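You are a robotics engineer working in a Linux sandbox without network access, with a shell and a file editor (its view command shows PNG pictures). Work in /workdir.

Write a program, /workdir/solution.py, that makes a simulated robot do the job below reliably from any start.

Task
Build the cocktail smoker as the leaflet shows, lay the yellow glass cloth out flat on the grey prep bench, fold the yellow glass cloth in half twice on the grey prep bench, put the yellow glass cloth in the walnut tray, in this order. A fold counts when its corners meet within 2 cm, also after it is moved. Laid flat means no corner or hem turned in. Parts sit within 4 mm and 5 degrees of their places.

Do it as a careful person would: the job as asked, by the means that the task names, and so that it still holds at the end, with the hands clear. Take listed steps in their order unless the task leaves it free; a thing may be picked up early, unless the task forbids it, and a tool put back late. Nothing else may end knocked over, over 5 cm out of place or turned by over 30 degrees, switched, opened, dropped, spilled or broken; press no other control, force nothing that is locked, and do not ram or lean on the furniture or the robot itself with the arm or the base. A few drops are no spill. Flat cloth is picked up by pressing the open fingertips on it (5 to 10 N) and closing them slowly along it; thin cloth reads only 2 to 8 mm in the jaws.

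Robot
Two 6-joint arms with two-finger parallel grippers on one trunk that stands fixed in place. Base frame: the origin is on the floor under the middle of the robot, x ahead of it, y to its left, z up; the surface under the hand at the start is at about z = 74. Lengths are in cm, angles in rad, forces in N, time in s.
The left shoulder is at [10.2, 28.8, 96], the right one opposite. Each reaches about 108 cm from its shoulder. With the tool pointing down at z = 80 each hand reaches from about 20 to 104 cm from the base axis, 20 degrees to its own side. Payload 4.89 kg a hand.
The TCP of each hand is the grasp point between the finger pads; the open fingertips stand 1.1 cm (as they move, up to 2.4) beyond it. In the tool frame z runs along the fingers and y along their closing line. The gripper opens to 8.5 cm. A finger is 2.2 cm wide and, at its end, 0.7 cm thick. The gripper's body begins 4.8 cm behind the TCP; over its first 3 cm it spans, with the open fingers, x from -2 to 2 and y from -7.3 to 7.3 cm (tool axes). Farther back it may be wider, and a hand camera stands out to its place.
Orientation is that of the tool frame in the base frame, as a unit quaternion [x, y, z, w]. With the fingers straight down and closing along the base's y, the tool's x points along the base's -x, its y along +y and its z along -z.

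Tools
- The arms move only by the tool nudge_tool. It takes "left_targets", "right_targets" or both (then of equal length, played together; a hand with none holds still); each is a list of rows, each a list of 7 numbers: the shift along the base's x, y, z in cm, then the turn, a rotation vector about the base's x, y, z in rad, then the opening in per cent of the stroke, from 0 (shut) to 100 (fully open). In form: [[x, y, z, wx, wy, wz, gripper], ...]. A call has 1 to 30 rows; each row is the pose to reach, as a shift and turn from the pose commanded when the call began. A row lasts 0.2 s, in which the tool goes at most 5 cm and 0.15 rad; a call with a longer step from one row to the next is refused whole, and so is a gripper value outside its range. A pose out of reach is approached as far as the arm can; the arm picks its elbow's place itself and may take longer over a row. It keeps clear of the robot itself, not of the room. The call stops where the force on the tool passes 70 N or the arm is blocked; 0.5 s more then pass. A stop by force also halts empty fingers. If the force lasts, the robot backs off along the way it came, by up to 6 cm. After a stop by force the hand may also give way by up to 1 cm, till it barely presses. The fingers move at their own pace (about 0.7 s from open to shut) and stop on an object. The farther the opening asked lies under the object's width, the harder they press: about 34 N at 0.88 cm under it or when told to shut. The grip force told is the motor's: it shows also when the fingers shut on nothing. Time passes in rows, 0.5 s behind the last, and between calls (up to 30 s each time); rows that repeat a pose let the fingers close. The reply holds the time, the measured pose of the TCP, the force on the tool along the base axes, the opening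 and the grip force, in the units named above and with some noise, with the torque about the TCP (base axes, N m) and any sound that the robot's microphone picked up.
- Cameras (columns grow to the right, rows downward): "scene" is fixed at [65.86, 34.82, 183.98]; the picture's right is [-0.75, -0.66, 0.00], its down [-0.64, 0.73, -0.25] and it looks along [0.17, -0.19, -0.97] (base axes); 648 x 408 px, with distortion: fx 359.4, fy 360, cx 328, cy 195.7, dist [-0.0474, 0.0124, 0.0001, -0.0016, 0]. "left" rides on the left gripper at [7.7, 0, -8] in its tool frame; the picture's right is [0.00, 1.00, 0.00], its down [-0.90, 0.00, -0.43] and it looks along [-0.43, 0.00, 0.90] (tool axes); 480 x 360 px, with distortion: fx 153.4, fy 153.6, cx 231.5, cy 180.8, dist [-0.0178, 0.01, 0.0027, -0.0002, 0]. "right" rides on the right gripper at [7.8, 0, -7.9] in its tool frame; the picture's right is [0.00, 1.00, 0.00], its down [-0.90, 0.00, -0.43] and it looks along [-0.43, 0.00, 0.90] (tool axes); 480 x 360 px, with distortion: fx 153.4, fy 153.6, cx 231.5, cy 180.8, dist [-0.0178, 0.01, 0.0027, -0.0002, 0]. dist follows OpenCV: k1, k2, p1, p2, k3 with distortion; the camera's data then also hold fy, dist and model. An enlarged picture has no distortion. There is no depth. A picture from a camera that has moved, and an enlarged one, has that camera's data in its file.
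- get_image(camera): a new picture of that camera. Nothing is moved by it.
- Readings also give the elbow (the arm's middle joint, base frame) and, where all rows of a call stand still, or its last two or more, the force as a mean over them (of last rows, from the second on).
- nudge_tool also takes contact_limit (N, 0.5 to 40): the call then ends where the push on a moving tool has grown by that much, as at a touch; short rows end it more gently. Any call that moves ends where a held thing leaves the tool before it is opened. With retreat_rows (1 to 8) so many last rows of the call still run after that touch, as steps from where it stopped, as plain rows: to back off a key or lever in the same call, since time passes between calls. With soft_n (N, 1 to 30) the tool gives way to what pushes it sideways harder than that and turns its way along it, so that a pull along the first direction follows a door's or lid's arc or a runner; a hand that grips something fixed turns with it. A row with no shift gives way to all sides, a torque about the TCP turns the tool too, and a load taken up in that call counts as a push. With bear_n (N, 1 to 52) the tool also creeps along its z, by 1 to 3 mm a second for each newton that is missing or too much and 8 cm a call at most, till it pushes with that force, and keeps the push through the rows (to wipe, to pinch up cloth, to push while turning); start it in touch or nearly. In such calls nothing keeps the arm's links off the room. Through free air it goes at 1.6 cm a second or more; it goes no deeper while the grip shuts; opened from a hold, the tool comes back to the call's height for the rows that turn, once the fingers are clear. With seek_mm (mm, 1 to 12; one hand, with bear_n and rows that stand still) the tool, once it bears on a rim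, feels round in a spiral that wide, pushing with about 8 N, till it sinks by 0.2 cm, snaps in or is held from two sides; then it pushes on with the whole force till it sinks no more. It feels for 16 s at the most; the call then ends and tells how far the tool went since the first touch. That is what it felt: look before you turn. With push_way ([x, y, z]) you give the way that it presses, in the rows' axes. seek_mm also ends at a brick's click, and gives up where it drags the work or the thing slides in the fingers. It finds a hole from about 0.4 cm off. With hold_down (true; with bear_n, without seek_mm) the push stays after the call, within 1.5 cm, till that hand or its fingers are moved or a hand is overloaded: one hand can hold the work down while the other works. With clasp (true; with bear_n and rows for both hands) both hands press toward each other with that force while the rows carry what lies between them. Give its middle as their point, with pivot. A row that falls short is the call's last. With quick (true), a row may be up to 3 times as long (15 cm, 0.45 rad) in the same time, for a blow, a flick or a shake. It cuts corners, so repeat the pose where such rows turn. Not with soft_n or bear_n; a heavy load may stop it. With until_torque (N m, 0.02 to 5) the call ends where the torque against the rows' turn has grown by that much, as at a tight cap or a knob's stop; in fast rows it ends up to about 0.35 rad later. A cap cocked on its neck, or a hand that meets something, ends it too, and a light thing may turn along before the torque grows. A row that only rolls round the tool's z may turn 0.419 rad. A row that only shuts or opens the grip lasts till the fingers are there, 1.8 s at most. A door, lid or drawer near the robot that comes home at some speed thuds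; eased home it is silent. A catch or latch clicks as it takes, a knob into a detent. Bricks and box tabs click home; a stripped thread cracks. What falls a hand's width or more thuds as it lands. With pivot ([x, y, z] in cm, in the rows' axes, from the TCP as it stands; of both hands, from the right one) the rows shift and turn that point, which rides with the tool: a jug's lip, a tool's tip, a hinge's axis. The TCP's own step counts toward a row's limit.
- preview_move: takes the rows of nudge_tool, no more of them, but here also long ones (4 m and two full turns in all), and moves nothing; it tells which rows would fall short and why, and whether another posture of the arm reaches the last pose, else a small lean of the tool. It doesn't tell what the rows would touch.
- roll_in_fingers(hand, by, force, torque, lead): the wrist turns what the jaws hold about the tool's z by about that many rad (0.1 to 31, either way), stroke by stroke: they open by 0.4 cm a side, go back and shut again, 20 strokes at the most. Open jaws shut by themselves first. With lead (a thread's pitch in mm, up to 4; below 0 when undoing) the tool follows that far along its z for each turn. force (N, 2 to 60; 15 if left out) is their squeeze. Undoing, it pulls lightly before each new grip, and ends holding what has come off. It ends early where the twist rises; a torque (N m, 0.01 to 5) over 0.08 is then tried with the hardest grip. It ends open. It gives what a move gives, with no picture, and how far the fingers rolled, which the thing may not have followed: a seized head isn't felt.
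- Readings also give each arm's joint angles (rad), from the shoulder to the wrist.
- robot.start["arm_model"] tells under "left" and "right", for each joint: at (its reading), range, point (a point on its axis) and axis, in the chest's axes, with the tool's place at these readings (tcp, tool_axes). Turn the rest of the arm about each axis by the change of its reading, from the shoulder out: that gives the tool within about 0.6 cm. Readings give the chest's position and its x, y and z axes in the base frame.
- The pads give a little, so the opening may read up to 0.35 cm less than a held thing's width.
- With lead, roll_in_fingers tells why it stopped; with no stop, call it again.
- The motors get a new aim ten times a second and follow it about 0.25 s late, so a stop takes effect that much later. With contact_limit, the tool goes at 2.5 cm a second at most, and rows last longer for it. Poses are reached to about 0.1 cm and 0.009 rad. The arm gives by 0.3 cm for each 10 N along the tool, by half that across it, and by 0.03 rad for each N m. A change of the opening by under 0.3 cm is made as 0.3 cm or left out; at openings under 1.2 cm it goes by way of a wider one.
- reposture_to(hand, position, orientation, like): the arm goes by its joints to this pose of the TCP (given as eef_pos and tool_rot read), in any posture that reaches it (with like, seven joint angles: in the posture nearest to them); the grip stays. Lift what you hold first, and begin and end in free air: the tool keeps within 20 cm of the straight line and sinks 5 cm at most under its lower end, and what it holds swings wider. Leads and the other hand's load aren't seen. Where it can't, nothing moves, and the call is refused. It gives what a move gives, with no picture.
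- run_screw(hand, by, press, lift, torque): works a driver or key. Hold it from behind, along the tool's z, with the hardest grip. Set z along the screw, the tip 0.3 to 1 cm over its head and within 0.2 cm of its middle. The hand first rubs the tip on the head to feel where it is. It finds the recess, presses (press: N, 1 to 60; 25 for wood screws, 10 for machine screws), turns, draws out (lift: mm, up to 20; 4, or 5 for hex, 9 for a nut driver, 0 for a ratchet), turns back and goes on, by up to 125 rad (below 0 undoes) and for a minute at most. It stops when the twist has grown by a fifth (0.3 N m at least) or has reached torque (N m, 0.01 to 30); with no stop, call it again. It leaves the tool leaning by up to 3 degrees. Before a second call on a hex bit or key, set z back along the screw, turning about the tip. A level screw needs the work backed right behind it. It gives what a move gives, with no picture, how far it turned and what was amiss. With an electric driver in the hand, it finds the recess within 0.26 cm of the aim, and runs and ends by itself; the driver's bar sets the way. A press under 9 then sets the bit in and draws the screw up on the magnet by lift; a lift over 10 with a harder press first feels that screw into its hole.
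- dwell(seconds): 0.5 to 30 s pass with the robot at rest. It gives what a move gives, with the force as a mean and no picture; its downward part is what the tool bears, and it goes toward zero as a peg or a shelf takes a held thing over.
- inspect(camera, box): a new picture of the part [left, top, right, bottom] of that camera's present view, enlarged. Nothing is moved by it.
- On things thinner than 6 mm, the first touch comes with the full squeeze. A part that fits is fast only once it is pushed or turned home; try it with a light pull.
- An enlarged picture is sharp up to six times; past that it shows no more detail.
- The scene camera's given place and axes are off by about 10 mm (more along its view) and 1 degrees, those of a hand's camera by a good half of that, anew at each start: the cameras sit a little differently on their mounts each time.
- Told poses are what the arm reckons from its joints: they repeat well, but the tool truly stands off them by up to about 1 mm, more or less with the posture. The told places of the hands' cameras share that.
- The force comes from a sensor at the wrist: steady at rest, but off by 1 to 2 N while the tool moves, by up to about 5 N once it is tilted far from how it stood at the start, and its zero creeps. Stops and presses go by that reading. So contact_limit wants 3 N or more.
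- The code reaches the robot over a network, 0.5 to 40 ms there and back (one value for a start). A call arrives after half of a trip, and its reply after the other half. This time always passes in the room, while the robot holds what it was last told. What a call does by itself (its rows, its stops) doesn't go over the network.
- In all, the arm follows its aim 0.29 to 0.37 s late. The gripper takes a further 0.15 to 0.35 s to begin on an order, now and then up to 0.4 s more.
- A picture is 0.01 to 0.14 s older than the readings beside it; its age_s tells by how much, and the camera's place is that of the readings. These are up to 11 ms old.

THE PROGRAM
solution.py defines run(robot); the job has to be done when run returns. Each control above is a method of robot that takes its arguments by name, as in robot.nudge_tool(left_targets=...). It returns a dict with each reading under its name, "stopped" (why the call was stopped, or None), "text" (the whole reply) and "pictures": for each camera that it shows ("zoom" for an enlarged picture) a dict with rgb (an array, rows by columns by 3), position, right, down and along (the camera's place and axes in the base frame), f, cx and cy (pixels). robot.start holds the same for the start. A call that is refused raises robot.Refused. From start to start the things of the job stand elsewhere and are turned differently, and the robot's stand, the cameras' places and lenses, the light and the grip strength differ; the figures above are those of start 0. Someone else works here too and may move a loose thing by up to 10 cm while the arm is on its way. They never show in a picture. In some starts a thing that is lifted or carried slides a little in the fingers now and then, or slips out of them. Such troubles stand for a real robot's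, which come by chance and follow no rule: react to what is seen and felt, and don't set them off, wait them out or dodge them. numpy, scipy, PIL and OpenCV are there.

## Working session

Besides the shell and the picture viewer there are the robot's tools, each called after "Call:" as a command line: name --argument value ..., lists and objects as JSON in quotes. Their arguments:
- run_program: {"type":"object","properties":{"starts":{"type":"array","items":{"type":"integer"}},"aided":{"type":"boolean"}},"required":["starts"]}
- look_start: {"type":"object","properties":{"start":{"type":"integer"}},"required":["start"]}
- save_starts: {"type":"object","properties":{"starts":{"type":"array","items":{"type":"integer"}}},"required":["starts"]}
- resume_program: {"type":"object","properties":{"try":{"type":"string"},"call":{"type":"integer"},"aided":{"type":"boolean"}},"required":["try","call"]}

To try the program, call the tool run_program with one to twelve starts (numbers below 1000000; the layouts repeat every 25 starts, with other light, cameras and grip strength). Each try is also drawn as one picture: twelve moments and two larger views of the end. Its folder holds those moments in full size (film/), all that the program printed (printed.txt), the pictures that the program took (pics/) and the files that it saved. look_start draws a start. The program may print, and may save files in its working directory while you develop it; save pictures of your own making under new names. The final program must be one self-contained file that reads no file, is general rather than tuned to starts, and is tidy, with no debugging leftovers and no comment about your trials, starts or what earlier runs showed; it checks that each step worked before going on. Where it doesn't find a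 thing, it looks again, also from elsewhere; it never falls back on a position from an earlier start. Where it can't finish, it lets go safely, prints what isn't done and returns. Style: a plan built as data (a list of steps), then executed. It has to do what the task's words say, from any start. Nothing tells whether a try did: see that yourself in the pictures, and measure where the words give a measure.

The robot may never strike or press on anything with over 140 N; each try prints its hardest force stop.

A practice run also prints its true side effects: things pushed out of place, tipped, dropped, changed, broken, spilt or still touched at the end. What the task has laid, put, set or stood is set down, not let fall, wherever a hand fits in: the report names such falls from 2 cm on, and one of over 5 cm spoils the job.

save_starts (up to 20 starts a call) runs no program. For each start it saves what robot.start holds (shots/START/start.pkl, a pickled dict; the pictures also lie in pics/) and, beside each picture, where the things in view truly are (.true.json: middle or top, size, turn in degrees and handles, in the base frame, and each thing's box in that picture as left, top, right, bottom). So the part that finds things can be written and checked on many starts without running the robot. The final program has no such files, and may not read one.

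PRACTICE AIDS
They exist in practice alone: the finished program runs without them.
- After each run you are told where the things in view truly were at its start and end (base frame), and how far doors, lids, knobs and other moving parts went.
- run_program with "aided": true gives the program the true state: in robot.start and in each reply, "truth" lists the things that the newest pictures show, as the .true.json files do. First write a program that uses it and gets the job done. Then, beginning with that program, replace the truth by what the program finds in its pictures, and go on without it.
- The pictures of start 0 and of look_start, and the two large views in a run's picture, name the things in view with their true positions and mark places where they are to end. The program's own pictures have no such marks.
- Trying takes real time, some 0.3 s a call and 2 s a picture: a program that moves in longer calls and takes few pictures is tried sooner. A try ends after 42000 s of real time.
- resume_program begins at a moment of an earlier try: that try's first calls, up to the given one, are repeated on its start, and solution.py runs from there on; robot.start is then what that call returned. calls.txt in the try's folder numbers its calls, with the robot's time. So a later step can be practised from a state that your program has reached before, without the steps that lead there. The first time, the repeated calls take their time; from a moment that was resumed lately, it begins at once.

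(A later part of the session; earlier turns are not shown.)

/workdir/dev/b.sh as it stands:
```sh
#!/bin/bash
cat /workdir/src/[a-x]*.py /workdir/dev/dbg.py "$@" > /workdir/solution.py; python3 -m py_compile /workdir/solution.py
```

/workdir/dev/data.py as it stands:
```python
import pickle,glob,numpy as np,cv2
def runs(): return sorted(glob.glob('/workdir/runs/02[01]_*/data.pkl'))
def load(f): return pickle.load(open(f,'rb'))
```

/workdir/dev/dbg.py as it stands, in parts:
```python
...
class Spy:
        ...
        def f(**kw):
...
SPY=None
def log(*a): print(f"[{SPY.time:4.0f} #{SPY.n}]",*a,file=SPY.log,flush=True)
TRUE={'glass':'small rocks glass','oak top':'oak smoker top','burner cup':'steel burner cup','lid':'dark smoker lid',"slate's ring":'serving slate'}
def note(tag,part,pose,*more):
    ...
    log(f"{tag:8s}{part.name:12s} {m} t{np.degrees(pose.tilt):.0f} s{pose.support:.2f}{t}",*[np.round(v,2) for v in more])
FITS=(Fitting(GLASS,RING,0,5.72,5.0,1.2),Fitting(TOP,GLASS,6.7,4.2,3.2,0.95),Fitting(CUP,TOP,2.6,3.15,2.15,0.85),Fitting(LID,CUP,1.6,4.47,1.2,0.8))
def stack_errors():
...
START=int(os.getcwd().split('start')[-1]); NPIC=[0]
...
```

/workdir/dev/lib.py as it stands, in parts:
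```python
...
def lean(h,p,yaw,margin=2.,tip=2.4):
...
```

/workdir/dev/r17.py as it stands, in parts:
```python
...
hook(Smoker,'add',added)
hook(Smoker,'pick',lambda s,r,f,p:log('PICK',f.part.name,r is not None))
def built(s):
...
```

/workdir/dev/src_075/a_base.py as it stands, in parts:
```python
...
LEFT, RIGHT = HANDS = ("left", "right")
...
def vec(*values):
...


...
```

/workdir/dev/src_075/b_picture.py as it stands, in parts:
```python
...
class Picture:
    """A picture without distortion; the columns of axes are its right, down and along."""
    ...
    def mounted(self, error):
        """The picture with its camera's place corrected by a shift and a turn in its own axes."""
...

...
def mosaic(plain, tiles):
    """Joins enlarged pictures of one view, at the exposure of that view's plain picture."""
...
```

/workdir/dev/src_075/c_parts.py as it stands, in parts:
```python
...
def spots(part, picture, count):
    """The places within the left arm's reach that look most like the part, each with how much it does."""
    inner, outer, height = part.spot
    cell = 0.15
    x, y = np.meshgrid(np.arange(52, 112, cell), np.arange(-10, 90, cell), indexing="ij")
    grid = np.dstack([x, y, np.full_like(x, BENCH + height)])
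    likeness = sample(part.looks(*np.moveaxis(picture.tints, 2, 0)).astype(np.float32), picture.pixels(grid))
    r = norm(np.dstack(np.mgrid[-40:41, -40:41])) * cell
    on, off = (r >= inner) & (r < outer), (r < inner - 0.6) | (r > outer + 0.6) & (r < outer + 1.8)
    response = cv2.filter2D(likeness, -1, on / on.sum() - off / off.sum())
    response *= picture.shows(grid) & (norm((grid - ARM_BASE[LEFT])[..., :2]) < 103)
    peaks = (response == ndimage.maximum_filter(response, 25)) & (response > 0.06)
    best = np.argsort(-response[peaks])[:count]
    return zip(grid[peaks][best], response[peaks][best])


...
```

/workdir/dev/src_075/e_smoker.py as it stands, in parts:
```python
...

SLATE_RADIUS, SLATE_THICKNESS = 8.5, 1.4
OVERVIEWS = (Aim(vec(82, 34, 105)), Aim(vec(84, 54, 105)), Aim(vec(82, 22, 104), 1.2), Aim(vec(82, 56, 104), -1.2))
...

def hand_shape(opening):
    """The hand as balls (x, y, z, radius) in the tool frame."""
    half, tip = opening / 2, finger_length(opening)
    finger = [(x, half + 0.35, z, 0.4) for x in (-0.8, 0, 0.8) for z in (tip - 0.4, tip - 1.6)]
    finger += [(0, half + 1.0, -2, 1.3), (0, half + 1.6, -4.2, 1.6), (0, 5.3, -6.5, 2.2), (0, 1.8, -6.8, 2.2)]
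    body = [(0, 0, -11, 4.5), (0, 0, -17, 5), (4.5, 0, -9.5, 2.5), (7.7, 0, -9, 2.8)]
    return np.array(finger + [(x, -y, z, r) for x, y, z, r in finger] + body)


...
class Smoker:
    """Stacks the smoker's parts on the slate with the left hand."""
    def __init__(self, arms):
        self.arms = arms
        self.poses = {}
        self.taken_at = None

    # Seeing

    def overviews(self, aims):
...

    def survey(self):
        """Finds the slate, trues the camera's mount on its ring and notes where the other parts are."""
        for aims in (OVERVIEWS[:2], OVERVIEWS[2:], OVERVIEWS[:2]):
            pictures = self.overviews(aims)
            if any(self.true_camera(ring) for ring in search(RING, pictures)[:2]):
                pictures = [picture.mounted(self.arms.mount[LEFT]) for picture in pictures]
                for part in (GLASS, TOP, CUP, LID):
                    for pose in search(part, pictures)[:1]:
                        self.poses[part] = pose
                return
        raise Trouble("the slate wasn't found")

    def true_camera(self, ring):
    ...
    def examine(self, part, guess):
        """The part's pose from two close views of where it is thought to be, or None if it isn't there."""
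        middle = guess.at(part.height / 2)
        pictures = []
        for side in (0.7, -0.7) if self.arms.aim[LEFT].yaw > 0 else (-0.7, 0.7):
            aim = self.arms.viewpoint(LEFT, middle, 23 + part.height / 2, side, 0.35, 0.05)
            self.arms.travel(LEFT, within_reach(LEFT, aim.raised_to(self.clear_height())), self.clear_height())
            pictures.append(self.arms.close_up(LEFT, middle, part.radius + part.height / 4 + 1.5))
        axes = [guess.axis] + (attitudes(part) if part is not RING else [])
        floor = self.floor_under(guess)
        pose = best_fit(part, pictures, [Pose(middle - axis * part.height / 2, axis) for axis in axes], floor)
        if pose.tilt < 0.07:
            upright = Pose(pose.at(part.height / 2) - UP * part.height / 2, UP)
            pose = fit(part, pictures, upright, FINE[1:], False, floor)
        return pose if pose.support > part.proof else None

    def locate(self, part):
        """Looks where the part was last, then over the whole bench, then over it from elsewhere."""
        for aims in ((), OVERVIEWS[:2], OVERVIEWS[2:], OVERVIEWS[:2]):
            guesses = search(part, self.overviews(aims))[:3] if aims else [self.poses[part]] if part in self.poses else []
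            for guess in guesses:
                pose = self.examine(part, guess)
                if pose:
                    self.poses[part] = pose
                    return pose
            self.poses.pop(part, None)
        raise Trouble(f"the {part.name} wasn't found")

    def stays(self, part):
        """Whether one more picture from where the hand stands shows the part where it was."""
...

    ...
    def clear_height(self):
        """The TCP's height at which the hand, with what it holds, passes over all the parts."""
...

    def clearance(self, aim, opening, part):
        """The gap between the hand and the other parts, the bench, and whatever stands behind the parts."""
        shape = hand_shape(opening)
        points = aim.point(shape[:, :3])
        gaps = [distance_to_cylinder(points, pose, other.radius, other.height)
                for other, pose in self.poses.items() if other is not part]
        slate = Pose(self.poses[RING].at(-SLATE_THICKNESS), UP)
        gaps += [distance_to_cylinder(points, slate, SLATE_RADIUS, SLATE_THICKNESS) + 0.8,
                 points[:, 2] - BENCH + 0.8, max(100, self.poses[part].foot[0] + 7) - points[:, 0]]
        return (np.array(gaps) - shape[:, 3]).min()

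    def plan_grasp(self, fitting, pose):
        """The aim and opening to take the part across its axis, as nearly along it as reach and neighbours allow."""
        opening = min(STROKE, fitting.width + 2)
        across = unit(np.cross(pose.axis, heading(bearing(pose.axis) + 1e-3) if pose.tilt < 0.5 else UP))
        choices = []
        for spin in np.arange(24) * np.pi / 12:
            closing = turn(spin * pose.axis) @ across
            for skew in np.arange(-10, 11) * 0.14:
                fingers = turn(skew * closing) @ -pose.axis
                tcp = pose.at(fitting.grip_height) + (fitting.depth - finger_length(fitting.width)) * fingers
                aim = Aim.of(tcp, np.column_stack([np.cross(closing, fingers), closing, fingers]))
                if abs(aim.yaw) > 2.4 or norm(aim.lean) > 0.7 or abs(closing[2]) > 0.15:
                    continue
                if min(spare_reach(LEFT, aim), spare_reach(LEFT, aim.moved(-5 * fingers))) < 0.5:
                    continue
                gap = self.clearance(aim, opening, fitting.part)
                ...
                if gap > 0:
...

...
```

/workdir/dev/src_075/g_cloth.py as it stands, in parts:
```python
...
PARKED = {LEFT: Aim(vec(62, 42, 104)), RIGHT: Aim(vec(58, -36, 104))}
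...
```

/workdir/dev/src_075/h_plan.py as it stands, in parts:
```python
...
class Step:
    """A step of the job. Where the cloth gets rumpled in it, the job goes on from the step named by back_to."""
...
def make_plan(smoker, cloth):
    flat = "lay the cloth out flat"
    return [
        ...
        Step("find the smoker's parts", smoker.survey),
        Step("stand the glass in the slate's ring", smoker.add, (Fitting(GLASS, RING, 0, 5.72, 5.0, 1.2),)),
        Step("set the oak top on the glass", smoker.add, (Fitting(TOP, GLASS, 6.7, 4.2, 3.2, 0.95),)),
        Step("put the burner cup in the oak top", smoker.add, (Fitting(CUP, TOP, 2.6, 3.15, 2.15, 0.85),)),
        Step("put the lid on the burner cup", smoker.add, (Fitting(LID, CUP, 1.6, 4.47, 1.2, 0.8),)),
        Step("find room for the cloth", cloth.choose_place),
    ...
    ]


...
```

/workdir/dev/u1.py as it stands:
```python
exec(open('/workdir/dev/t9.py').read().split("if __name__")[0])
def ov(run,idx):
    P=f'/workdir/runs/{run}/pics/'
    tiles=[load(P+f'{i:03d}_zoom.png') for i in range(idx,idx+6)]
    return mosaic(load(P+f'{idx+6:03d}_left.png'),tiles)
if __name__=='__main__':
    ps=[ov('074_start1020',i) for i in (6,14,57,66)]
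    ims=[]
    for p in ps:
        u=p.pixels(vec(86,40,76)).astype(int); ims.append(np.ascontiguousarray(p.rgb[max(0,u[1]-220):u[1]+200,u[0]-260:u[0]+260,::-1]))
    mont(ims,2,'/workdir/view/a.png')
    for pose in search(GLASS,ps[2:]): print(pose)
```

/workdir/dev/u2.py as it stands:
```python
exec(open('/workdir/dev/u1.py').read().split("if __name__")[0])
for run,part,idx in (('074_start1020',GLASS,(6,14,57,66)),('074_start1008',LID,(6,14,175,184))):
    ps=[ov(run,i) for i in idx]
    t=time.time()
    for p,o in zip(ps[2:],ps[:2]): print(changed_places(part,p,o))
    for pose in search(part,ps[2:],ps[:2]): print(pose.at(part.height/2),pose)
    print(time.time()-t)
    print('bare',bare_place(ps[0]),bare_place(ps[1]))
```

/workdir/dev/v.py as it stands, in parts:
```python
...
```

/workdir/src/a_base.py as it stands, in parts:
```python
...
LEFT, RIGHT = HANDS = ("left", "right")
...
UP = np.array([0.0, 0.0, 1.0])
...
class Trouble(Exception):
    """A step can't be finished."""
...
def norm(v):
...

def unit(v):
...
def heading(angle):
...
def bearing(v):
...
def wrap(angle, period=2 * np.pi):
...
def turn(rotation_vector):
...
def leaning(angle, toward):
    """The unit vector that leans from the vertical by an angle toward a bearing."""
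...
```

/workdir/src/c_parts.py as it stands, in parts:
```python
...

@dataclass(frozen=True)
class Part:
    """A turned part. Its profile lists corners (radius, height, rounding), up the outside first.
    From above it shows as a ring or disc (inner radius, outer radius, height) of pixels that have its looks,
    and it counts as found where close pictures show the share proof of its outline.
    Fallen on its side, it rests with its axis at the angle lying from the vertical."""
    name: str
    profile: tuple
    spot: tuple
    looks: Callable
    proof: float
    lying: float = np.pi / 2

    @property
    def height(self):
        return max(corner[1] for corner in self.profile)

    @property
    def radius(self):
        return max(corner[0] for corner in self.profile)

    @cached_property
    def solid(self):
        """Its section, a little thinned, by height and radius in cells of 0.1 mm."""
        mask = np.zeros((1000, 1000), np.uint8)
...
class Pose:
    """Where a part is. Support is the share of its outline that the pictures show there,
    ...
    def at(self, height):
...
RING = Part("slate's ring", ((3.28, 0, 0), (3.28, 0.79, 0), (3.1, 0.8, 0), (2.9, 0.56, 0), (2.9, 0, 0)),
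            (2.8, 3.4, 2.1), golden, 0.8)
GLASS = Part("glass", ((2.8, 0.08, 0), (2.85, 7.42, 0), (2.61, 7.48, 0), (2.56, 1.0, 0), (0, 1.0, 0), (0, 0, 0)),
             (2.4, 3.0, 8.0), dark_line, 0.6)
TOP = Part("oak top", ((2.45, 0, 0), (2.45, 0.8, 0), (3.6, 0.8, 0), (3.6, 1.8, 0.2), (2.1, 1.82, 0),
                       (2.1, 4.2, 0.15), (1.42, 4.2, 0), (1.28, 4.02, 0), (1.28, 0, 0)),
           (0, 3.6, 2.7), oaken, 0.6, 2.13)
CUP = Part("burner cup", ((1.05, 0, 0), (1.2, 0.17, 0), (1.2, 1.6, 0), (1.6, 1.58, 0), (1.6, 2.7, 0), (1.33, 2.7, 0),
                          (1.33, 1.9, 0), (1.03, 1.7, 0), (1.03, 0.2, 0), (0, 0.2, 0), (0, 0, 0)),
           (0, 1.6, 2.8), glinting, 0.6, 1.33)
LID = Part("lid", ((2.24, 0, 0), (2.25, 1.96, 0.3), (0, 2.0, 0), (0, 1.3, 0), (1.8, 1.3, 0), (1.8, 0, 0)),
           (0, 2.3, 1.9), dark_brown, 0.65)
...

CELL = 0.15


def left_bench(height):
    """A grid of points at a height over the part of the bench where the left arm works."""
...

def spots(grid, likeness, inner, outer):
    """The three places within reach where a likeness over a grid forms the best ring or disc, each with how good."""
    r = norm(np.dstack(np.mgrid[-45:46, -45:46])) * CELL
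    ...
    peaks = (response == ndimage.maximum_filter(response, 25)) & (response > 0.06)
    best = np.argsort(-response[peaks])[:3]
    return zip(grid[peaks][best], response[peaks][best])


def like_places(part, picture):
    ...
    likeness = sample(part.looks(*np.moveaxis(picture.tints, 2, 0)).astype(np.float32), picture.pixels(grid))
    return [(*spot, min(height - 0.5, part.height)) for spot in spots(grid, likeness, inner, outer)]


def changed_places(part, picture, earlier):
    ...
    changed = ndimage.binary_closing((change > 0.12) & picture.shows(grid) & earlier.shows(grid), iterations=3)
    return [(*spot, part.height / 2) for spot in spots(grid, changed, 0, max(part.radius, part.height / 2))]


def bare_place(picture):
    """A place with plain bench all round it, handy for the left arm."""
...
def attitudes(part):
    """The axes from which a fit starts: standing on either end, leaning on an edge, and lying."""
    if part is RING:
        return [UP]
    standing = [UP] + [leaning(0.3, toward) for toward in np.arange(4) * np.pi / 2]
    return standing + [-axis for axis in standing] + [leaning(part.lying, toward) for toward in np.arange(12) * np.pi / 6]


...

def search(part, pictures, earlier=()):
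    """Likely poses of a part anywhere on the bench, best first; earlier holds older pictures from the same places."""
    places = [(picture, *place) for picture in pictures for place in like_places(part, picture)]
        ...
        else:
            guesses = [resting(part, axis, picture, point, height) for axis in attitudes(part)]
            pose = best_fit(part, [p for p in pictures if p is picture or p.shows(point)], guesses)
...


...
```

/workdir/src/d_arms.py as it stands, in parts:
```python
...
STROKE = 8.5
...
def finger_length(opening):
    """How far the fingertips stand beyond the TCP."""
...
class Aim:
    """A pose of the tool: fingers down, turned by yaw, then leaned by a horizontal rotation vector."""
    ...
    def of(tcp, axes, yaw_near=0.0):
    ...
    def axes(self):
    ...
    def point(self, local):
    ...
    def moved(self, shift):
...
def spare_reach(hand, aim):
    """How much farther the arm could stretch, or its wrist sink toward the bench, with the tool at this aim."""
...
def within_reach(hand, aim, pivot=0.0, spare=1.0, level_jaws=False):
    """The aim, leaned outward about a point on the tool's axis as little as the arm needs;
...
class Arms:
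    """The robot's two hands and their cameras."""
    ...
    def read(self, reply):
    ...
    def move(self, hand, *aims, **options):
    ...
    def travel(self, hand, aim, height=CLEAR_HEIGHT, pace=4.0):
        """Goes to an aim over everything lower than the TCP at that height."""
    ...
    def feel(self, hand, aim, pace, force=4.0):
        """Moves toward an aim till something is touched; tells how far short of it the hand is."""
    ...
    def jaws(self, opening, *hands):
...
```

```bash
cd /workdir; cat > dev/u0.py <<'E'
exec(open('/workdir/dev/v.py').read())
import json,pickle
def load(f):
    j=json.load(open(f[:-4]+'.json')); j['rgb']=cv2.imread(f)[:,:,::-1]; return Picture.of(j)
def ov(run,idx):
    P=f'/workdir/runs/{run}/pics/'
    tiles=[load(P+f'{i:03d}_zoom.png') for i in range(idx,idx+6)]
    return mosaic(load(P+f'{idx+6:03d}_left.png'),tiles)
E
sed -i "1s#.*#exec(open('/workdir/dev/u0.py').read())#" dev/u2.py; python3 dev/u2.py
```

```text
[(array([85.6 , 45.35, 76.85]), np.float32(0.8737838), 3.74), (array([94.3 , 39.05, 76.85]), np.float32(0.79856485), 3.74), (array([104.8 ,  61.1 ,  76.85]), np.float32(0.24249989), 3.74)]
[(array([86.2 , 45.2 , 76.85]), np.float32(0.7457629), 3.74), (array([94.3 , 39.95, 76.85]), np.float32(0.517095), 3.74), (array([65.95, 38.6 , 76.85]), np.float32(0.24678001), 3.74)]
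[86.06 46.72 76.85] Pose(foot=array([86.5 , 43.01, 76.87]), axis=array([-0.12,  0.99, -0.01]), support=np.float64(0.6910601124007172), evidence=np.float64(89.79825282833706))
[65.77 39.62 75.74] Pose(foot=array([65.27, 36.  , 74.95]), axis=array([0.13, 0.97, 0.21]), support=np.float64(0.5142294219492891), evidence=np.float64(7.8546409160075825))
[108.64  74.55  77.27] Pose(foot=array([110.93,  71.59,  77.3 ]), axis=array([-0.61,  0.79, -0.01]), support=np.float64(0.42134831460674155), evidence=np.float64(-28.0))
[103.1   61.96  76.99] Pose(foot=array([100.75,  64.87,  77.04]), axis=array([ 0.63, -0.78, -0.01]), support=np.float64(0.3165250557154974), evidence=np.float64(-76.3255768223531))
[108.14  32.88  79.08] Pose(foot=array([111.16,  34.54,  80.53]), axis=array([-0.81, -0.44, -0.39]), support=np.float64(0.3541925334155967), evidence=np.float64(-53.65714770306042))
13.644753456115723
bare [73.45 55.55 74.  ] [73.3  55.55 74.  ]
[(array([82.15, 45.95, 76.25]), np.float32(0.916955), 1.0), (array([82.3 , 32.15, 76.25]), np.float32(0.8564014), 1.0), (array([73.9 , 30.65, 76.25]), np.float32(0.70934254), 1.0)]
[(array([82.15, 32.9 , 76.25]), np.float32(0.90657437), 1.0), (array([82.15, 46.7 , 76.25]), np.float32(0.9031775), 1.0), (array([69.1 , 40.85, 76.25]), np.float32(0.60830027), 1.0)]
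[73.21 30.77 75.48] Pose(foot=array([73.36, 30.32, 76.36]), axis=array([-0.15,  0.45, -0.88]), support=np.float64(0.6713879316285915), evidence=np.float64(90.4928278998963))
[80.83 32.53 75.75] Pose(foot=array([79.84, 32.45, 75.61]), axis=array([0.99, 0.08, 0.13]), support=np.float64(0.536011164774077), evidence=np.float64(16.277046477882756))
[82.66 47.28 76.21] Pose(foot=array([82.59, 48.27, 76.04]), axis=array([ 0.07, -0.98,  0.17]), support=np.float64(0.43069598816948934), evidence=np.float64(-28.27603682684837))
[68.71 41.69 76.36] Pose(foot=array([68.39, 42.6 , 76.63]), axis=array([ 0.32, -0.91, -0.27]), support=np.float64(0.45121882309668315), evidence=np.float64(-24.09790139023856))
[57.16 50.01 77.12] Pose(foot=array([58.08, 50.01, 76.71]), axis=array([-0.91, -0.  ,  0.41]), support=np.float64(0.9501625967658887), evidence=np.float64(73.82666586960573))
[66.87 37.64 77.25] Pose(foot=array([66.86, 37.51, 76.26]), axis=array([0.01, 0.13, 0.99]), support=np.float64(0.40468808379313154), evidence=np.float64(-31.262308515852858))
[63.27 30.07 77.38] Pose(foot=array([63.02, 29.84, 76.44]), axis=array([0.25, 0.22, 0.94]), support=np.float64(0.38582937738723233), evidence=np.float64(-36.99128172653673))
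11.30863094329834
bare [72.55 56.75 74.  ] [72.7 56.9 74. ]
```

```bash
cd /workdir; python3 - <<'E'
def sub(f,a,b,n=1):
    s=open(f).read(); assert s.count(a)>=1,(f,a); open(f,'w').write(s.replace(a,b) if n==0 else s.replace(a,b,n))
A,C,D,E,H=('src/'+x for x in('a_base.py','c_parts.py','d_arms.py','e_smoker.py','h_plan.py'))
sub(C,'''def spots(grid, likeness, inner, outer):
    """The three places within''','''def spots(grid, likeness, inner, outer, count):
    """The places within''')
sub(C,'np.argsort(-response[peaks])[:3]','np.argsort(-response[peaks])[:count]')
sub(C,'spots(grid, likeness, inner, outer)]','spots(grid, likeness, inner, outer, 3)]')
sub(C,'max(part.radius, part.height / 2))]','max(part.radius, part.height / 2), 6)]')
sub(C,'''    """The axes from which a fit starts: standing on either end, leaning on an edge, and lying."""
    if part is RING:
        return [UP]
    standing = [UP] + [leaning(0.3, toward) for toward in np.arange(4) * np.pi / 2]
    return standing + [-axis for axis in standing] + [leaning(part.lying, toward) for toward in np.arange(12) * np.pi / 6]
''','''    """The axes from which a fit starts: standing on either end, also aslant on an edge, and lying."""
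    lying = [leaning(part.lying, toward) for toward in np.arange(12) * np.pi / 6]
    return [UP] if part is RING else STANDING + [-axis for axis in STANDING] + lying
''')
sub(C,'''CELL = 0.15

''','''CELL = 0.15
STANDING = [UP] + [leaning(0.3, toward) for toward in np.arange(4) * np.pi / 2]

''')
sub(C,'''def search(part, pictures, earlier=()):
    """Likely poses of a part anywhere on the bench, best first; earlier holds older pictures from the same places."""''','''def search(part, pictures, axes=(UP,), earlier=()):
    """Likely poses of a part anywhere on the bench, best first; earlier holds older pictures from the same places."""''')
sub(C,'for axis in attitudes(part)]','for axis in axes]')

s=open(E).read()
i,j=s.index('@dataclass(frozen=True)\nclass Fitting'),s.index('SLATE_RADIUS, SLATE')
s=s[:i]+'''@dataclass(frozen=True)
class Grip:
    """The width and height at which the jaws hold a part, and how far the fingertips pass that place."""
    width: float
    height: float
    depth: float


@dataclass(frozen=True)
class Fitting:
    """How a part goes onto its base: its foot's height over the base's foot when seated, the grip for that,
    and the grip for the part when it has fallen on its head."""
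    part: Part
    base: Part
    seat: float
    grip: Grip
    foot_grip: Grip


FITTINGS = (Fitting(GLASS, RING, 0, Grip(5.72, 5.0, 1.2), Grip(5.66, 2.5, 1.2)),
            Fitting(TOP, GLASS, 6.7, Grip(4.2, 3.2, 0.95), Grip(7.2, 1.3, 0.5)),
            Fitting(CUP, TOP, 2.6, Grip(3.15, 2.15, 0.85), Grip(2.4, 0.5, 0.3)),
            Fitting(LID, CUP, 1.6, Grip(4.47, 1.2, 0.8), Grip(4.47, 0.7, 0.4)))
'''+s[j:]
i,j=s.index('    def plan_grasp'),len(s)
s=s[:i]+'''    def plan_grasp(self, part, grip, pose):
        """The aim that takes the part across its axis, as nearly from its head as reach and neighbours allow.
        A fallen part is best taken so that the camera comes on top when the part is turned upright."""
        across = unit(np.cross(pose.axis, heading(bearing(pose.axis) + 1e-3) if abs(pose.axis[2]) > 0.88 else UP))
        choices = []
        for spin in np.arange(24) * np.pi / 12:
            closing = turn(spin * pose.axis) @ across
            for skew in np.arange(-22, 23) * 0.14 if abs(closing[2]) < 0.15 else ():
                fingers = turn(-skew * closing) @ -pose.axis
                tcp = pose.at(grip.height) + (grip.depth - finger_length(grip.width)) * fingers
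                aim = Aim.of(tcp, np.column_stack([np.cross(closing, fingers), closing, fingers]))
                if abs(aim.yaw) > 2.4 or norm(aim.lean) > 0.72:
                    continue
                if min(spare_reach(LEFT, aim), spare_reach(LEFT, aim.moved(-5 * fingers))) < 0.5:
                    continue
                gap = self.clearance(aim, grip.width + 2, part)
                cost = 3 * abs(skew) + 12 * max(0, abs(skew) - 1.2) + 12 * max(0, -skew - 0.7)
                cost += 1.5 * norm(aim.lean) + 8 * norm(aim.lean) ** 3 + 0.3 * abs(aim.yaw) + 4 * abs(closing[2])
                if gap > 0:
                    choices.append((cost + 2 * max(0, 1.5 - gap) ** 2, aim))
        return min(choices, key=lambda choice: choice[0], default=(0, None))[1]

    def seat_of(self, fitting):
        return self.poses[fitting.base].at(fitting.seat)

    def plan_setting(self, part, held, middle, tilt):
        """The aim that has the held part's middle at a point and its axis so tilted, if the hand can do that;
        held is the part's pose in the tool frame. A part on its side is best laid with its head to the robot."""
        now = self.arms.aim[LEFT]
        skew = np.arctan2(held.axis[0], -held.axis[2])
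        pitch = skew - np.sign(skew) * tilt
        choices = []
        for yaw in wrap(now.yaw + np.arange(24) * np.pi / 12) if abs(pitch) < 1.5 else ():
            aim = Aim(middle, yaw, pitch * heading(yaw + np.pi / 2))
            aim = aim.moved(-aim.axes @ held.at(part.height / 2))
            gap = self.clearance(aim.moved(UP), self.arms.opening[LEFT], part, HAND_BODY)
            if abs(yaw) < 2.6 and gap > 1.5 and min(spare_reach(LEFT, aim), spare_reach(LEFT, aim.moved(5 * UP))) > 2:
                cost = 0.2 * abs(yaw - now.yaw) + 0.25 * abs(yaw) - 1.5 * aim.axes[0, 2] + 2 / gap
                choices.append((cost + 3 * max(0, (aim.axes @ held.axis)[0]), aim))
        return min(choices, key=lambda choice: choice[0], default=(0, None))[1]

    # Handling

    def holds(self, grip):
        return abs(self.arms.opening[LEFT] - grip.width) < 0.45

    def let_go(self, opening):
        """Opens the jaws and draws the fingers back from between the parts."""
        arms = self.arms
        arms.jaws(opening, LEFT)
        away = unit(UP - arms.aim[LEFT].axes[:, 2])
        arms.move(LEFT, within_reach(LEFT, arms.aim[LEFT].moved(6 * away), spare=0.2), pace=2)
        arms.jaws(STROKE, LEFT)

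    def pick(self, part, grip, pose):
        """Takes the part and lifts it a little; gives its pose in the tool frame, or None if it wasn't got."""
        arms, opening = self.arms, min(STROKE, grip.width + 2)
        aim = self.plan_grasp(part, grip, pose)
        if aim is None:
            del self.poses[part]
            return None
        back = -aim.axes[:, 2]
        arms.travel(LEFT, aim.moved(5 * back), self.clear_height())
        arms.jaws(opening, LEFT)
        if self.stays(part) and arms.feel(LEFT, aim, 0.5) < 0.8 and self.stays(part):
            if norm(aim.tcp - arms.aim[LEFT].tcp) > 0.25:
                arms.move(LEFT, arms.aim[LEFT].moved(0.3 * back))
            arms.jaws(0, LEFT)
            if self.holds(grip):
                aim = self.taken_at = arms.aim[LEFT]
                arms.move(LEFT, aim.moved(1.5 * UP), pace=0.8, rest=0)
                foot, axis = (pose.foot - aim.tcp) @ aim.axes, pose.axis @ aim.axes
                middle, axis = (foot + grip.height * axis) * [1, 0, 1], unit(axis * [1, 0, 1])
                return Pose(middle - grip.height * axis, axis)
        self.let_go(opening)
        return None

    def carry(self, part, grip, held, aim):
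        """Carries the part over all the others to an aim; tells whether it is still held."""
        others = [pose.at(other.height)[2] for other, pose in self.poses.items() if other is not part]
        if self.holds(grip):
            height = max(others) + 2 + norm(held.foot) + part.radius * abs(held.axis[0])
            self.arms.travel(LEFT, aim, height, pace=3)
        return self.holds(grip)

    def place(self, fitting, held):
        """Carries the part to its base and lowers it till it bears there; a slip ends this early.
        Tells whether the grip is one with which that can be done."""
        arms, part, base, grip = self.arms, fitting.part, fitting.base, fitting.grip
        mouth = base.height - fitting.seat
        for attempt in range(4):
            aim = self.plan_setting(part, held, self.seat_of(fitting) + part.height / 2 * UP, 0)
            if aim is None:
                return False
            upright = norm(aim.lean) < 0.5
            if not self.carry(part, grip, held, aim.moved((mouth + 2.5) * UP + 7 * upright * heading(aim.yaw))):
                return True
            if upright and not self.stays(base):
                self.locate(base)
                continue
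            arms.move(LEFT, aim.moved((mouth + 2.5) * UP), aim.moved((mouth + 1.2) * UP), pace=2, rest=2)
            if not self.holds(grip):
                return True
            arms.move(LEFT, aim.moved((mouth + 0.8) * UP), rest=2)
            short = arms.feel(LEFT, aim.moved(-0.4 * UP), 0.2) - 0.4
            if short < 0.6 * mouth or attempt == 3:
                break
            arms.move(LEFT, aim.moved((mouth + 2.5) * UP), pace=1)
        self.poses[part] = Pose(self.seat_of(fitting), UP)
        self.let_go(grip.width + 1.6)
        return True

    def lay_aside(self, part, grip, held):
        """Lays a part that can't be turned upright with this grip on its side, to be taken anew."""
        arms, middle = self.arms, bare_place(self.first_pictures[0]) + part.radius * UP
        aim = self.plan_setting(part, held, middle, np.pi / 2)
        if aim is None:
            raise Trouble(f"the {part.name} can't be turned over")
        if self.carry(part, grip, held, aim.moved(2 * UP)):
            arms.feel(LEFT, aim.moved(-0.4 * UP), 0.3)
            axis = aim.axes @ held.axis
            self.poses[part] = Pose(middle - part.height / 2 * axis, axis)
            self.let_go(min(STROKE, grip.width + 1.6))

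    def put_back(self):
        """Sets a part that is still in the hand down where it was taken."""
        arms = self.arms
        if arms.grip[LEFT] == 0 and arms.opening[LEFT] > 2:
            arms.travel(LEFT, self.taken_at.moved(2 * UP), self.clear_height(), pace=3)
            arms.feel(LEFT, self.taken_at.moved(-0.4 * UP), 0.3)
            self.let_go(min(STROKE, arms.opening[LEFT] + 1.6))

    def is_seated(self, fitting, pose):
        offset = pose.foot - self.seat_of(fitting)
        return norm(offset[:2]) < 0.35 and abs(offset[2]) < 0.3 and pose.tilt < 0.07

    def add(self, fitting):
        """Puts a part on its base, and again till it is seen to sit there."""
        part = fitting.part
        for _ in range(9):
            pose = self.locate(part)
            if self.is_seated(fitting, pose):
                return
            grip = fitting.foot_grip if pose.tilt > 2.4 else fitting.grip
            held = self.pick(part, grip, pose)
            if held and not (grip is fitting.grip and self.place(fitting, held)):
                self.lay_aside(part, grip, held)
            self.arms.jaws(STROKE, LEFT)
        raise Trouble(f"the {part.name} doesn't sit on the {fitting.base.name}")
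'''
open(E,'w').write(s)
sub(E,'''        self.taken_at = None

    # Seeing''','''        self.first_pictures = self.taken_at = None

    # Seeing''')
sub(E,'''            if any(self.true_camera(ring) for ring in search(RING, pictures)[:2]):
                pictures = [picture.mounted(self.arms.mount[LEFT]) for picture in pictures]
                for part in (GLASS, TOP, CUP, LID):
                    for pose in search(part, pictures)[:1]:
                        self.poses[part] = pose
                return
        raise''','''            for ring in search(RING, pictures)[:2]:
                with suppress(OutOfReach):
                    if self.true_camera(ring):
                        self.first_pictures = [picture.mounted(self.arms.mount[LEFT]) for picture in pictures]
                        for part in (GLASS, TOP, CUP, LID):
                            for pose in search(part, self.first_pictures, STANDING)[:1]:
                                self.poses[part] = pose
                        return
        raise''')
sub(E,'''        axes = [guess.axis] + (attitudes(part) if part is not RING else [])
''','''        axes = [guess.axis] + attitudes(part)
''')
sub(E,'''            guesses = search(part, self.overviews(aims))[:3] if aims else [self.poses[part]] if part in self.poses else []
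            for guess in guesses:
                pose = self.examine(part, guess)
                if pose:
                    self.poses[part] = pose
                    return pose
''','''            known = [self.poses[part]] if part in self.poses else []
            for guess in known or search(part, self.overviews(aims), attitudes(part), self.first_pictures)[:3]:
                with suppress(OutOfReach):
                    if pose := self.examine(part, guess):
                        self.poses[part] = pose
                        return pose
''')
sub(E,'''def hand_shape(opening):
    """The hand as balls (x, y, z, radius) in the tool frame."""
    half, tip = opening / 2, finger_length(opening)
    finger = [(x, half + 0.35, z, 0.4) for x in (-0.8, 0, 0.8) for z in (tip - 0.4, tip - 1.6)]
    finger += [(0, half + 1.0, -2, 1.3), (0, half + 1.6, -4.2, 1.6), (0, 5.3, -6.5, 2.2), (0, 1.8, -6.8, 2.2)]
    body = [(0, 0, -11, 4.5), (0, 0, -17, 5), (4.5, 0, -9.5, 2.5), (7.7, 0, -9, 2.8)]
    return np.array(finger + [(x, -y, z, r) for x, y, z, r in finger] + body)
''','''# The hand behind its fingers, as balls (x, y, z, radius) in the tool frame
HAND_BODY = np.array([(0, y, -6.6, 2.2) for y in (-5.3, -1.8, 1.8, 5.3)]
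                     + [(0, 0, -11, 4.5), (0, 0, -17, 5), (0, 0, -24, 6), (4.5, 0, -9.5, 2.5), (7.7, 0, -9, 2.8)])


def hand_shape(opening):
    """The whole hand as such balls."""
    half, tip = min(opening, STROKE) / 2, finger_length(min(opening, STROKE))
    finger = [(x, half + 0.35, z, 0.4) for x in (-0.8, 0, 0.8) for z in (tip - 0.4, tip - 1.6)]
    finger += [(0, half + 1.0, -2, 1.3), (0, half + 1.6, -4.2, 1.6)]
    return np.vstack([finger, np.multiply(finger, (1, -1, 1, 1)), HAND_BODY])
''')
sub(E,'''    def clearance(self, aim, opening, part):
        """The gap between the hand and the other parts, the bench, and whatever stands behind the parts."""
        shape = hand_shape(opening)
''','''    def clearance(self, aim, shape, part):
        """The gap between the hand and the other parts, the bench, and whatever stands behind the parts."""
''')
sub(E,'self.clearance(aim, grip.width + 2, part)','self.clearance(aim, hand_shape(grip.width + 2), part)')
sub(E,'self.clearance(aim.moved(UP), self.arms.opening[LEFT], part, HAND_BODY)','self.clearance(aim, HAND_BODY, part)')
sub(H,'''    return [
        Step("take the right''','''    glass, top, cup, lid = FITTINGS
    return [
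        Step("take the right''')
for a,b in (('Fitting(GLASS, RING, 0, 5.72, 5.0, 1.2)','glass'),('Fitting(TOP, GLASS, 6.7, 4.2, 3.2, 0.95)','top'),('Fitting(CUP, TOP, 2.6, 3.15, 2.15, 0.85)','cup'),('Fitting(LID, CUP, 1.6, 4.47, 1.2, 0.8)','lid')): sub(H,a,b)
sub('dev/dbg.py',"FITS=(Fitting(GLASS,RING,0,5.72,5.0,1.2),Fitting(TOP,GLASS,6.7,4.2,3.2,0.95),Fitting(CUP,TOP,2.6,3.15,2.15,0.85),Fitting(LID,CUP,1.6,4.47,1.2,0.8))","FITS=FITTINGS")
sub('dev/r17.py',"lambda s,r,f,p:log('PICK',f.part.name,r is not None)","lambda s,r,part,g,p:log('PICK',part.name,r is not None)")
E
sed -n 1,130p src/e_smoker.py
```

```text
# ---------------------------------------------------------------- building the smoker

@dataclass(frozen=True)
class Grip:
    """The width and height at which the jaws hold a part, and how far the fingertips pass that place."""
    width: float
    height: float
    depth: float


@dataclass(frozen=True)
class Fitting:
    """How a part goes onto its base: its foot's height over the base's foot when seated, the grip for that,
    and the grip for the part when it has fallen on its head."""
    part: Part
    base: Part
    seat: float
    grip: Grip
    foot_grip: Grip


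FITTINGS = (Fitting(GLASS, RING, 0, Grip(5.72, 5.0, 1.2), Grip(5.66, 2.5, 1.2)),
            Fitting(TOP, GLASS, 6.7, Grip(4.2, 3.2, 0.95), Grip(7.2, 1.3, 0.5)),
            Fitting(CUP, TOP, 2.6, Grip(3.15, 2.15, 0.85), Grip(2.4, 0.5, 0.3)),
            Fitting(LID, CUP, 1.6, Grip(4.47, 1.2, 0.8), Grip(4.47, 0.7, 0.4)))
SLATE_RADIUS, SLATE_THICKNESS = 8.5, 1.4
OVERVIEWS = (Aim(vec(82, 34, 105)), Aim(vec(84, 54, 105)), Aim(vec(82, 22, 104), 1.2), Aim(vec(82, 56, 104), -1.2))
RING_VIEWS = ((24, 0, 0.1, -0.2, 0), (20, -1.5, 0.35, 0.05, 0.25), (20, 1.5, 0.35, 0.05, -0.25),
              (20, 0, 0.7, 0.17, 0), (30, 0, 0, 0, 0))


# The hand behind its fingers, as balls (x, y, z, radius) in the tool frame
HAND_BODY = np.array([(0, y, -6.6, 2.2) for y in (-5.3, -1.8, 1.8, 5.3)]
                     + [(0, 0, -11, 4.5), (0, 0, -17, 5), (0, 0, -24, 6), (4.5, 0, -9.5, 2.5), (7.7, 0, -9, 2.8)])


def hand_shape(opening):
    """The whole hand as such balls."""
    half, tip = min(opening, STROKE) / 2, finger_length(min(opening, STROKE))
    finger = [(x, half + 0.35, z, 0.4) for x in (-0.8, 0, 0.8) for z in (tip - 0.4, tip - 1.6)]
    finger += [(0, half + 1.0, -2, 1.3), (0, half + 1.6, -4.2, 1.6)]
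    return np.vstack([finger, np.multiply(finger, (1, -1, 1, 1)), HAND_BODY])


def distance_to_cylinder(points, pose, radius, height):
    z = (points - pose.foot) @ pose.axis
    r = norm(points - pose.foot - z[:, None] * pose.axis)
    return np.hypot((r - radius).clip(0), (np.abs(z - height / 2) - height / 2).clip(0))


class Smoker:
    """Stacks the smoker's parts on the slate with the left hand."""

    def __init__(self, arms):
        self.arms = arms
        self.poses = {}
        self.first_pictures = self.taken_at = None

    # Seeing

    def overviews(self, aims):
        pictures = []
        for aim in aims:
            self.arms.travel(LEFT, aim)
            pictures.append(self.arms.overview(LEFT))
        return pictures

    def survey(self):
        """Finds the slate, trues the camera's mount on its ring and notes where the other parts are."""
        for aims in (OVERVIEWS[:2], OVERVIEWS[2:], OVERVIEWS[:2]):
            pictures = self.overviews(aims)
            for ring in search(RING, pictures)[:2]:
                with suppress(OutOfReach):
                    if self.true_camera(ring):
                        self.first_pictures = [picture.mounted(self.arms.mount[LEFT]) for picture in pictures]
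                        for part in (GLASS, TOP, CUP, LID):
                            for pose in search(part, self.first_pictures, STANDING)[:1]:
                                self.poses[part] = pose
                        return
        raise Trouble("the slate wasn't found")

    def true_camera(self, ring):
        pictures, rings = [], []
        point = at_height(ring.foot, BENCH + SLATE_THICKNESS + RING.height)
        for view in RING_VIEWS:
            self.arms.travel(LEFT, self.arms.viewpoint(LEFT, point, *view), BENCH + 13)
            pictures.append(self.arms.close_up(LEFT, point, 6))
            rings += search(RING, pictures[-1:])[:1]
            if len(rings) < len(pictures) or rings[-1].support < RING.proof:
                return False
        error, ring, disagreement = mount_error(pictures, rings)
        if disagreement < 0.12:
            self.arms.mount[LEFT], self.poses[RING] = error, ring
        return disagreement < 0.12

    def floor_under(self, pose):
        """The height below which a part with this pose is hidden by the parts that it sits in."""
        return max([0] + [other.at(part.height)[2] - 0.3 for part, other in self.poses.items()
                          if norm(level(other.foot - pose.foot)) < 1.5 and other.foot[2] < pose.foot[2] - 1])

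    def examine(self, part, guess):
        """The part's pose from two close views of where it is thought to be, or None if it isn't there."""
        middle = guess.at(part.height / 2)
        pictures = []
        for side in (0.7, -0.7) if self.arms.aim[LEFT].yaw > 0 else (-0.7, 0.7):
            aim = self.arms.viewpoint(LEFT, middle, 23 + part.height / 2, side, 0.35, 0.05)
            self.arms.travel(LEFT, within_reach(LEFT, aim.raised_to(self.clear_height())), self.clear_height())
            pictures.append(self.arms.close_up(LEFT, middle, part.radius + part.height / 4 + 1.5))
        axes = [guess.axis] + attitudes(part)
        floor = self.floor_under(guess)
        pose = best_fit(part, pictures, [Pose(middle - axis * part.height / 2, axis) for axis in axes], floor)
        if pose.tilt < 0.07:
            upright = Pose(pose.at(part.height / 2) - UP * part.height / 2, UP)
            pose = fit(part, pictures, upright, FINE[1:], False, floor)
        return pose if pose.support > part.proof else None

    def locate(self, part):
        """Looks where the part was last, then over the whole bench, then over it from elsewhere."""
        for aims in ((), OVERVIEWS[:2], OVERVIEWS[2:], OVERVIEWS[:2]):
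            known = [self.poses[part]] if part in self.poses else []
            for guess in known or search(part, self.overviews(aims), attitudes(part), self.first_pictures)[:3]:
                with suppress(OutOfReach):
                    if pose := self.examine(part, guess):
                        self.poses[part] = pose
                        return pose
            self.poses.pop(part, None)
        raise Trouble(f"the {part.name} wasn't found")

    def stays(self, part):
```

```bash
cd /workdir; python3 - <<'E'
def sub(f,a,b,n=1):
    s=open(f).read(); assert s.count(a)>=1,(f,a); open(f,'w').write(s.replace(a,b,n))
E='src/e_smoker.py'
sub(E,'turn(-skew * closing)','turn(skew * closing)')
sub(E,'''              (20, 0, 0.7, 0.17, 0), (30, 0, 0, 0, 0))


# The hand''','''              (20, 0, 0.7, 0.17, 0), (30, 0, 0, 0, 0))
# The hand''')
E
cat > dev/r24.py <<'E'

import json
P=json.load(open('/workdir/dev/par.json'))
RNG=np.random.default_rng(START)
DATA=[]
_bf=best_fit
def best_fit(part,pictures,guesses,floor=0.0):
    r=_bf(part,pictures,guesses,floor)
    if len(pictures)==2 and pictures[0].f>600 and part is not RING:
        DATA.append((part.name,[(p.rgb,p.eye,p.axes,p.f,p.centre) for p in pictures],guesses[0].foot,guesses[0].axis,floor,dict(SPY.truth.get(TRUE[part.name],{}))))
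        pickle.dump(DATA,open('data.pkl','wb')); note('fit',part,r,r.evidence)
    return r
def wrapm(name,tell):
    f=getattr(Smoker,name)
    def g(s,*a,**k):
        r=f(s,*a,**k); log(name,*tell(s,r,*a,**k)); return r
    setattr(Smoker,name,g)
def A(a): return None if a is None else (a.tcp.round(1),round(float(a.yaw),2),round(float(np.asarray(a.lean)@heading(a.yaw+np.pi/2)),2))
wrapm('plan_grasp',lambda s,r,p,g,pose:(A(r),))
wrapm('plan_setting',lambda s,r,*a:(A(r),))
wrapm('pick',lambda s,r,*a:(r is not None,s.arms.opening[LEFT]))
wrapm('stays',lambda s,r,p:(p.name,r))
_feel=Arms.feel
def feel(s,*a,**k):
    r=_feel(s,*a,**k); log('feel',round(r,2)); return r
Arms.feel=feel
def flipped(part,grip,pose): return Grip(grip.width,part.height-grip.height,grip.depth),Pose(pose.at(part.height),-pose.axis)
def topple(sm,f,inverted):
    part,arms=f.part,sm.arms
    first=sm.locate(part)
    spot=bare_place(sm.first_pictures[0])+vec(*RNG.uniform(-2,2,2),0)
    for stage in range(1+inverted):
        for _ in range(3):
            pose=sm.locate(part) if stage or _ else first
            grip,pose=flipped(part,f.foot_grip if stage else replace(f.grip,depth=0.4),pose)
            held=sm.pick(part,grip,pose)
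            if held: break
        if stage: aim=sm.plan_setting(part,held,spot+part.height/2*UP,0)
        else:
            aim=sm.plan_setting(part,held,spot+part.radius*UP,np.pi/2)
            for _ in range(50*(not inverted)):
                yaw=RNG.uniform(-2.6,2.6); a=Aim(spot+part.radius*UP,yaw,(aim.lean@heading(aim.yaw+np.pi/2))*heading(yaw+np.pi/2)); a=a.moved(-a.axes@held.at(part.height/2))
                if sm.clearance(a,HAND_BODY,part)>1.5 and spare_reach(LEFT,a.moved(5*UP))>2: aim=a; break
        if not sm.carry(part,grip,held,aim.moved(2*UP)): log('slipped'); break
        arms.feel(LEFT,aim.moved(-0.4*UP),0.3)
        ax=-aim.axes@held.axis; mid=aim.point(held.at(part.height/2))
        sm.poses[part]=Pose(mid-part.height/2*ax,ax); sm.let_go(min(STROKE,grip.width+1.6))
    sm.poses[part]=first
    arms.travel(LEFT,OVERVIEWS[0]); SPY.get_image(camera='left'); t=SPY.truth[TRUE[part.name]]; log('TOPPLED',part.name,t['centre'],t['tilt'],t['yaw'])
def run(robot):
    global SPY
    robot=SPY=Spy(robot)
    try:
        arms=Arms(robot); sm=Smoker(arms); arms.travel(RIGHT,PARKED[RIGHT]); sm.survey()
        todo=P['topple'][str(START)]
        for k,f in enumerate(FITTINGS):
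            if todo[k]!='-':
                try: topple(sm,f,todo[k]=='i')
                except Exception as e: log('TOPPLE FAILED',repr(e)); sm.put_back()
            sm.add(f); log('ADDED',f.part.name)
        SPY.get_image(camera='scene'); log('SMOKER',stack_errors())
    except Exception as e: print('TROUBLE',repr(e)); log(traceback.format_exc())
E
echo '{"topple":{"0":"l-li","1":"l-il","2":"-l-i","3":"-il-"}}' > dev/par.json; dev/b.sh dev/r24.py
```

```text
(no output)
```

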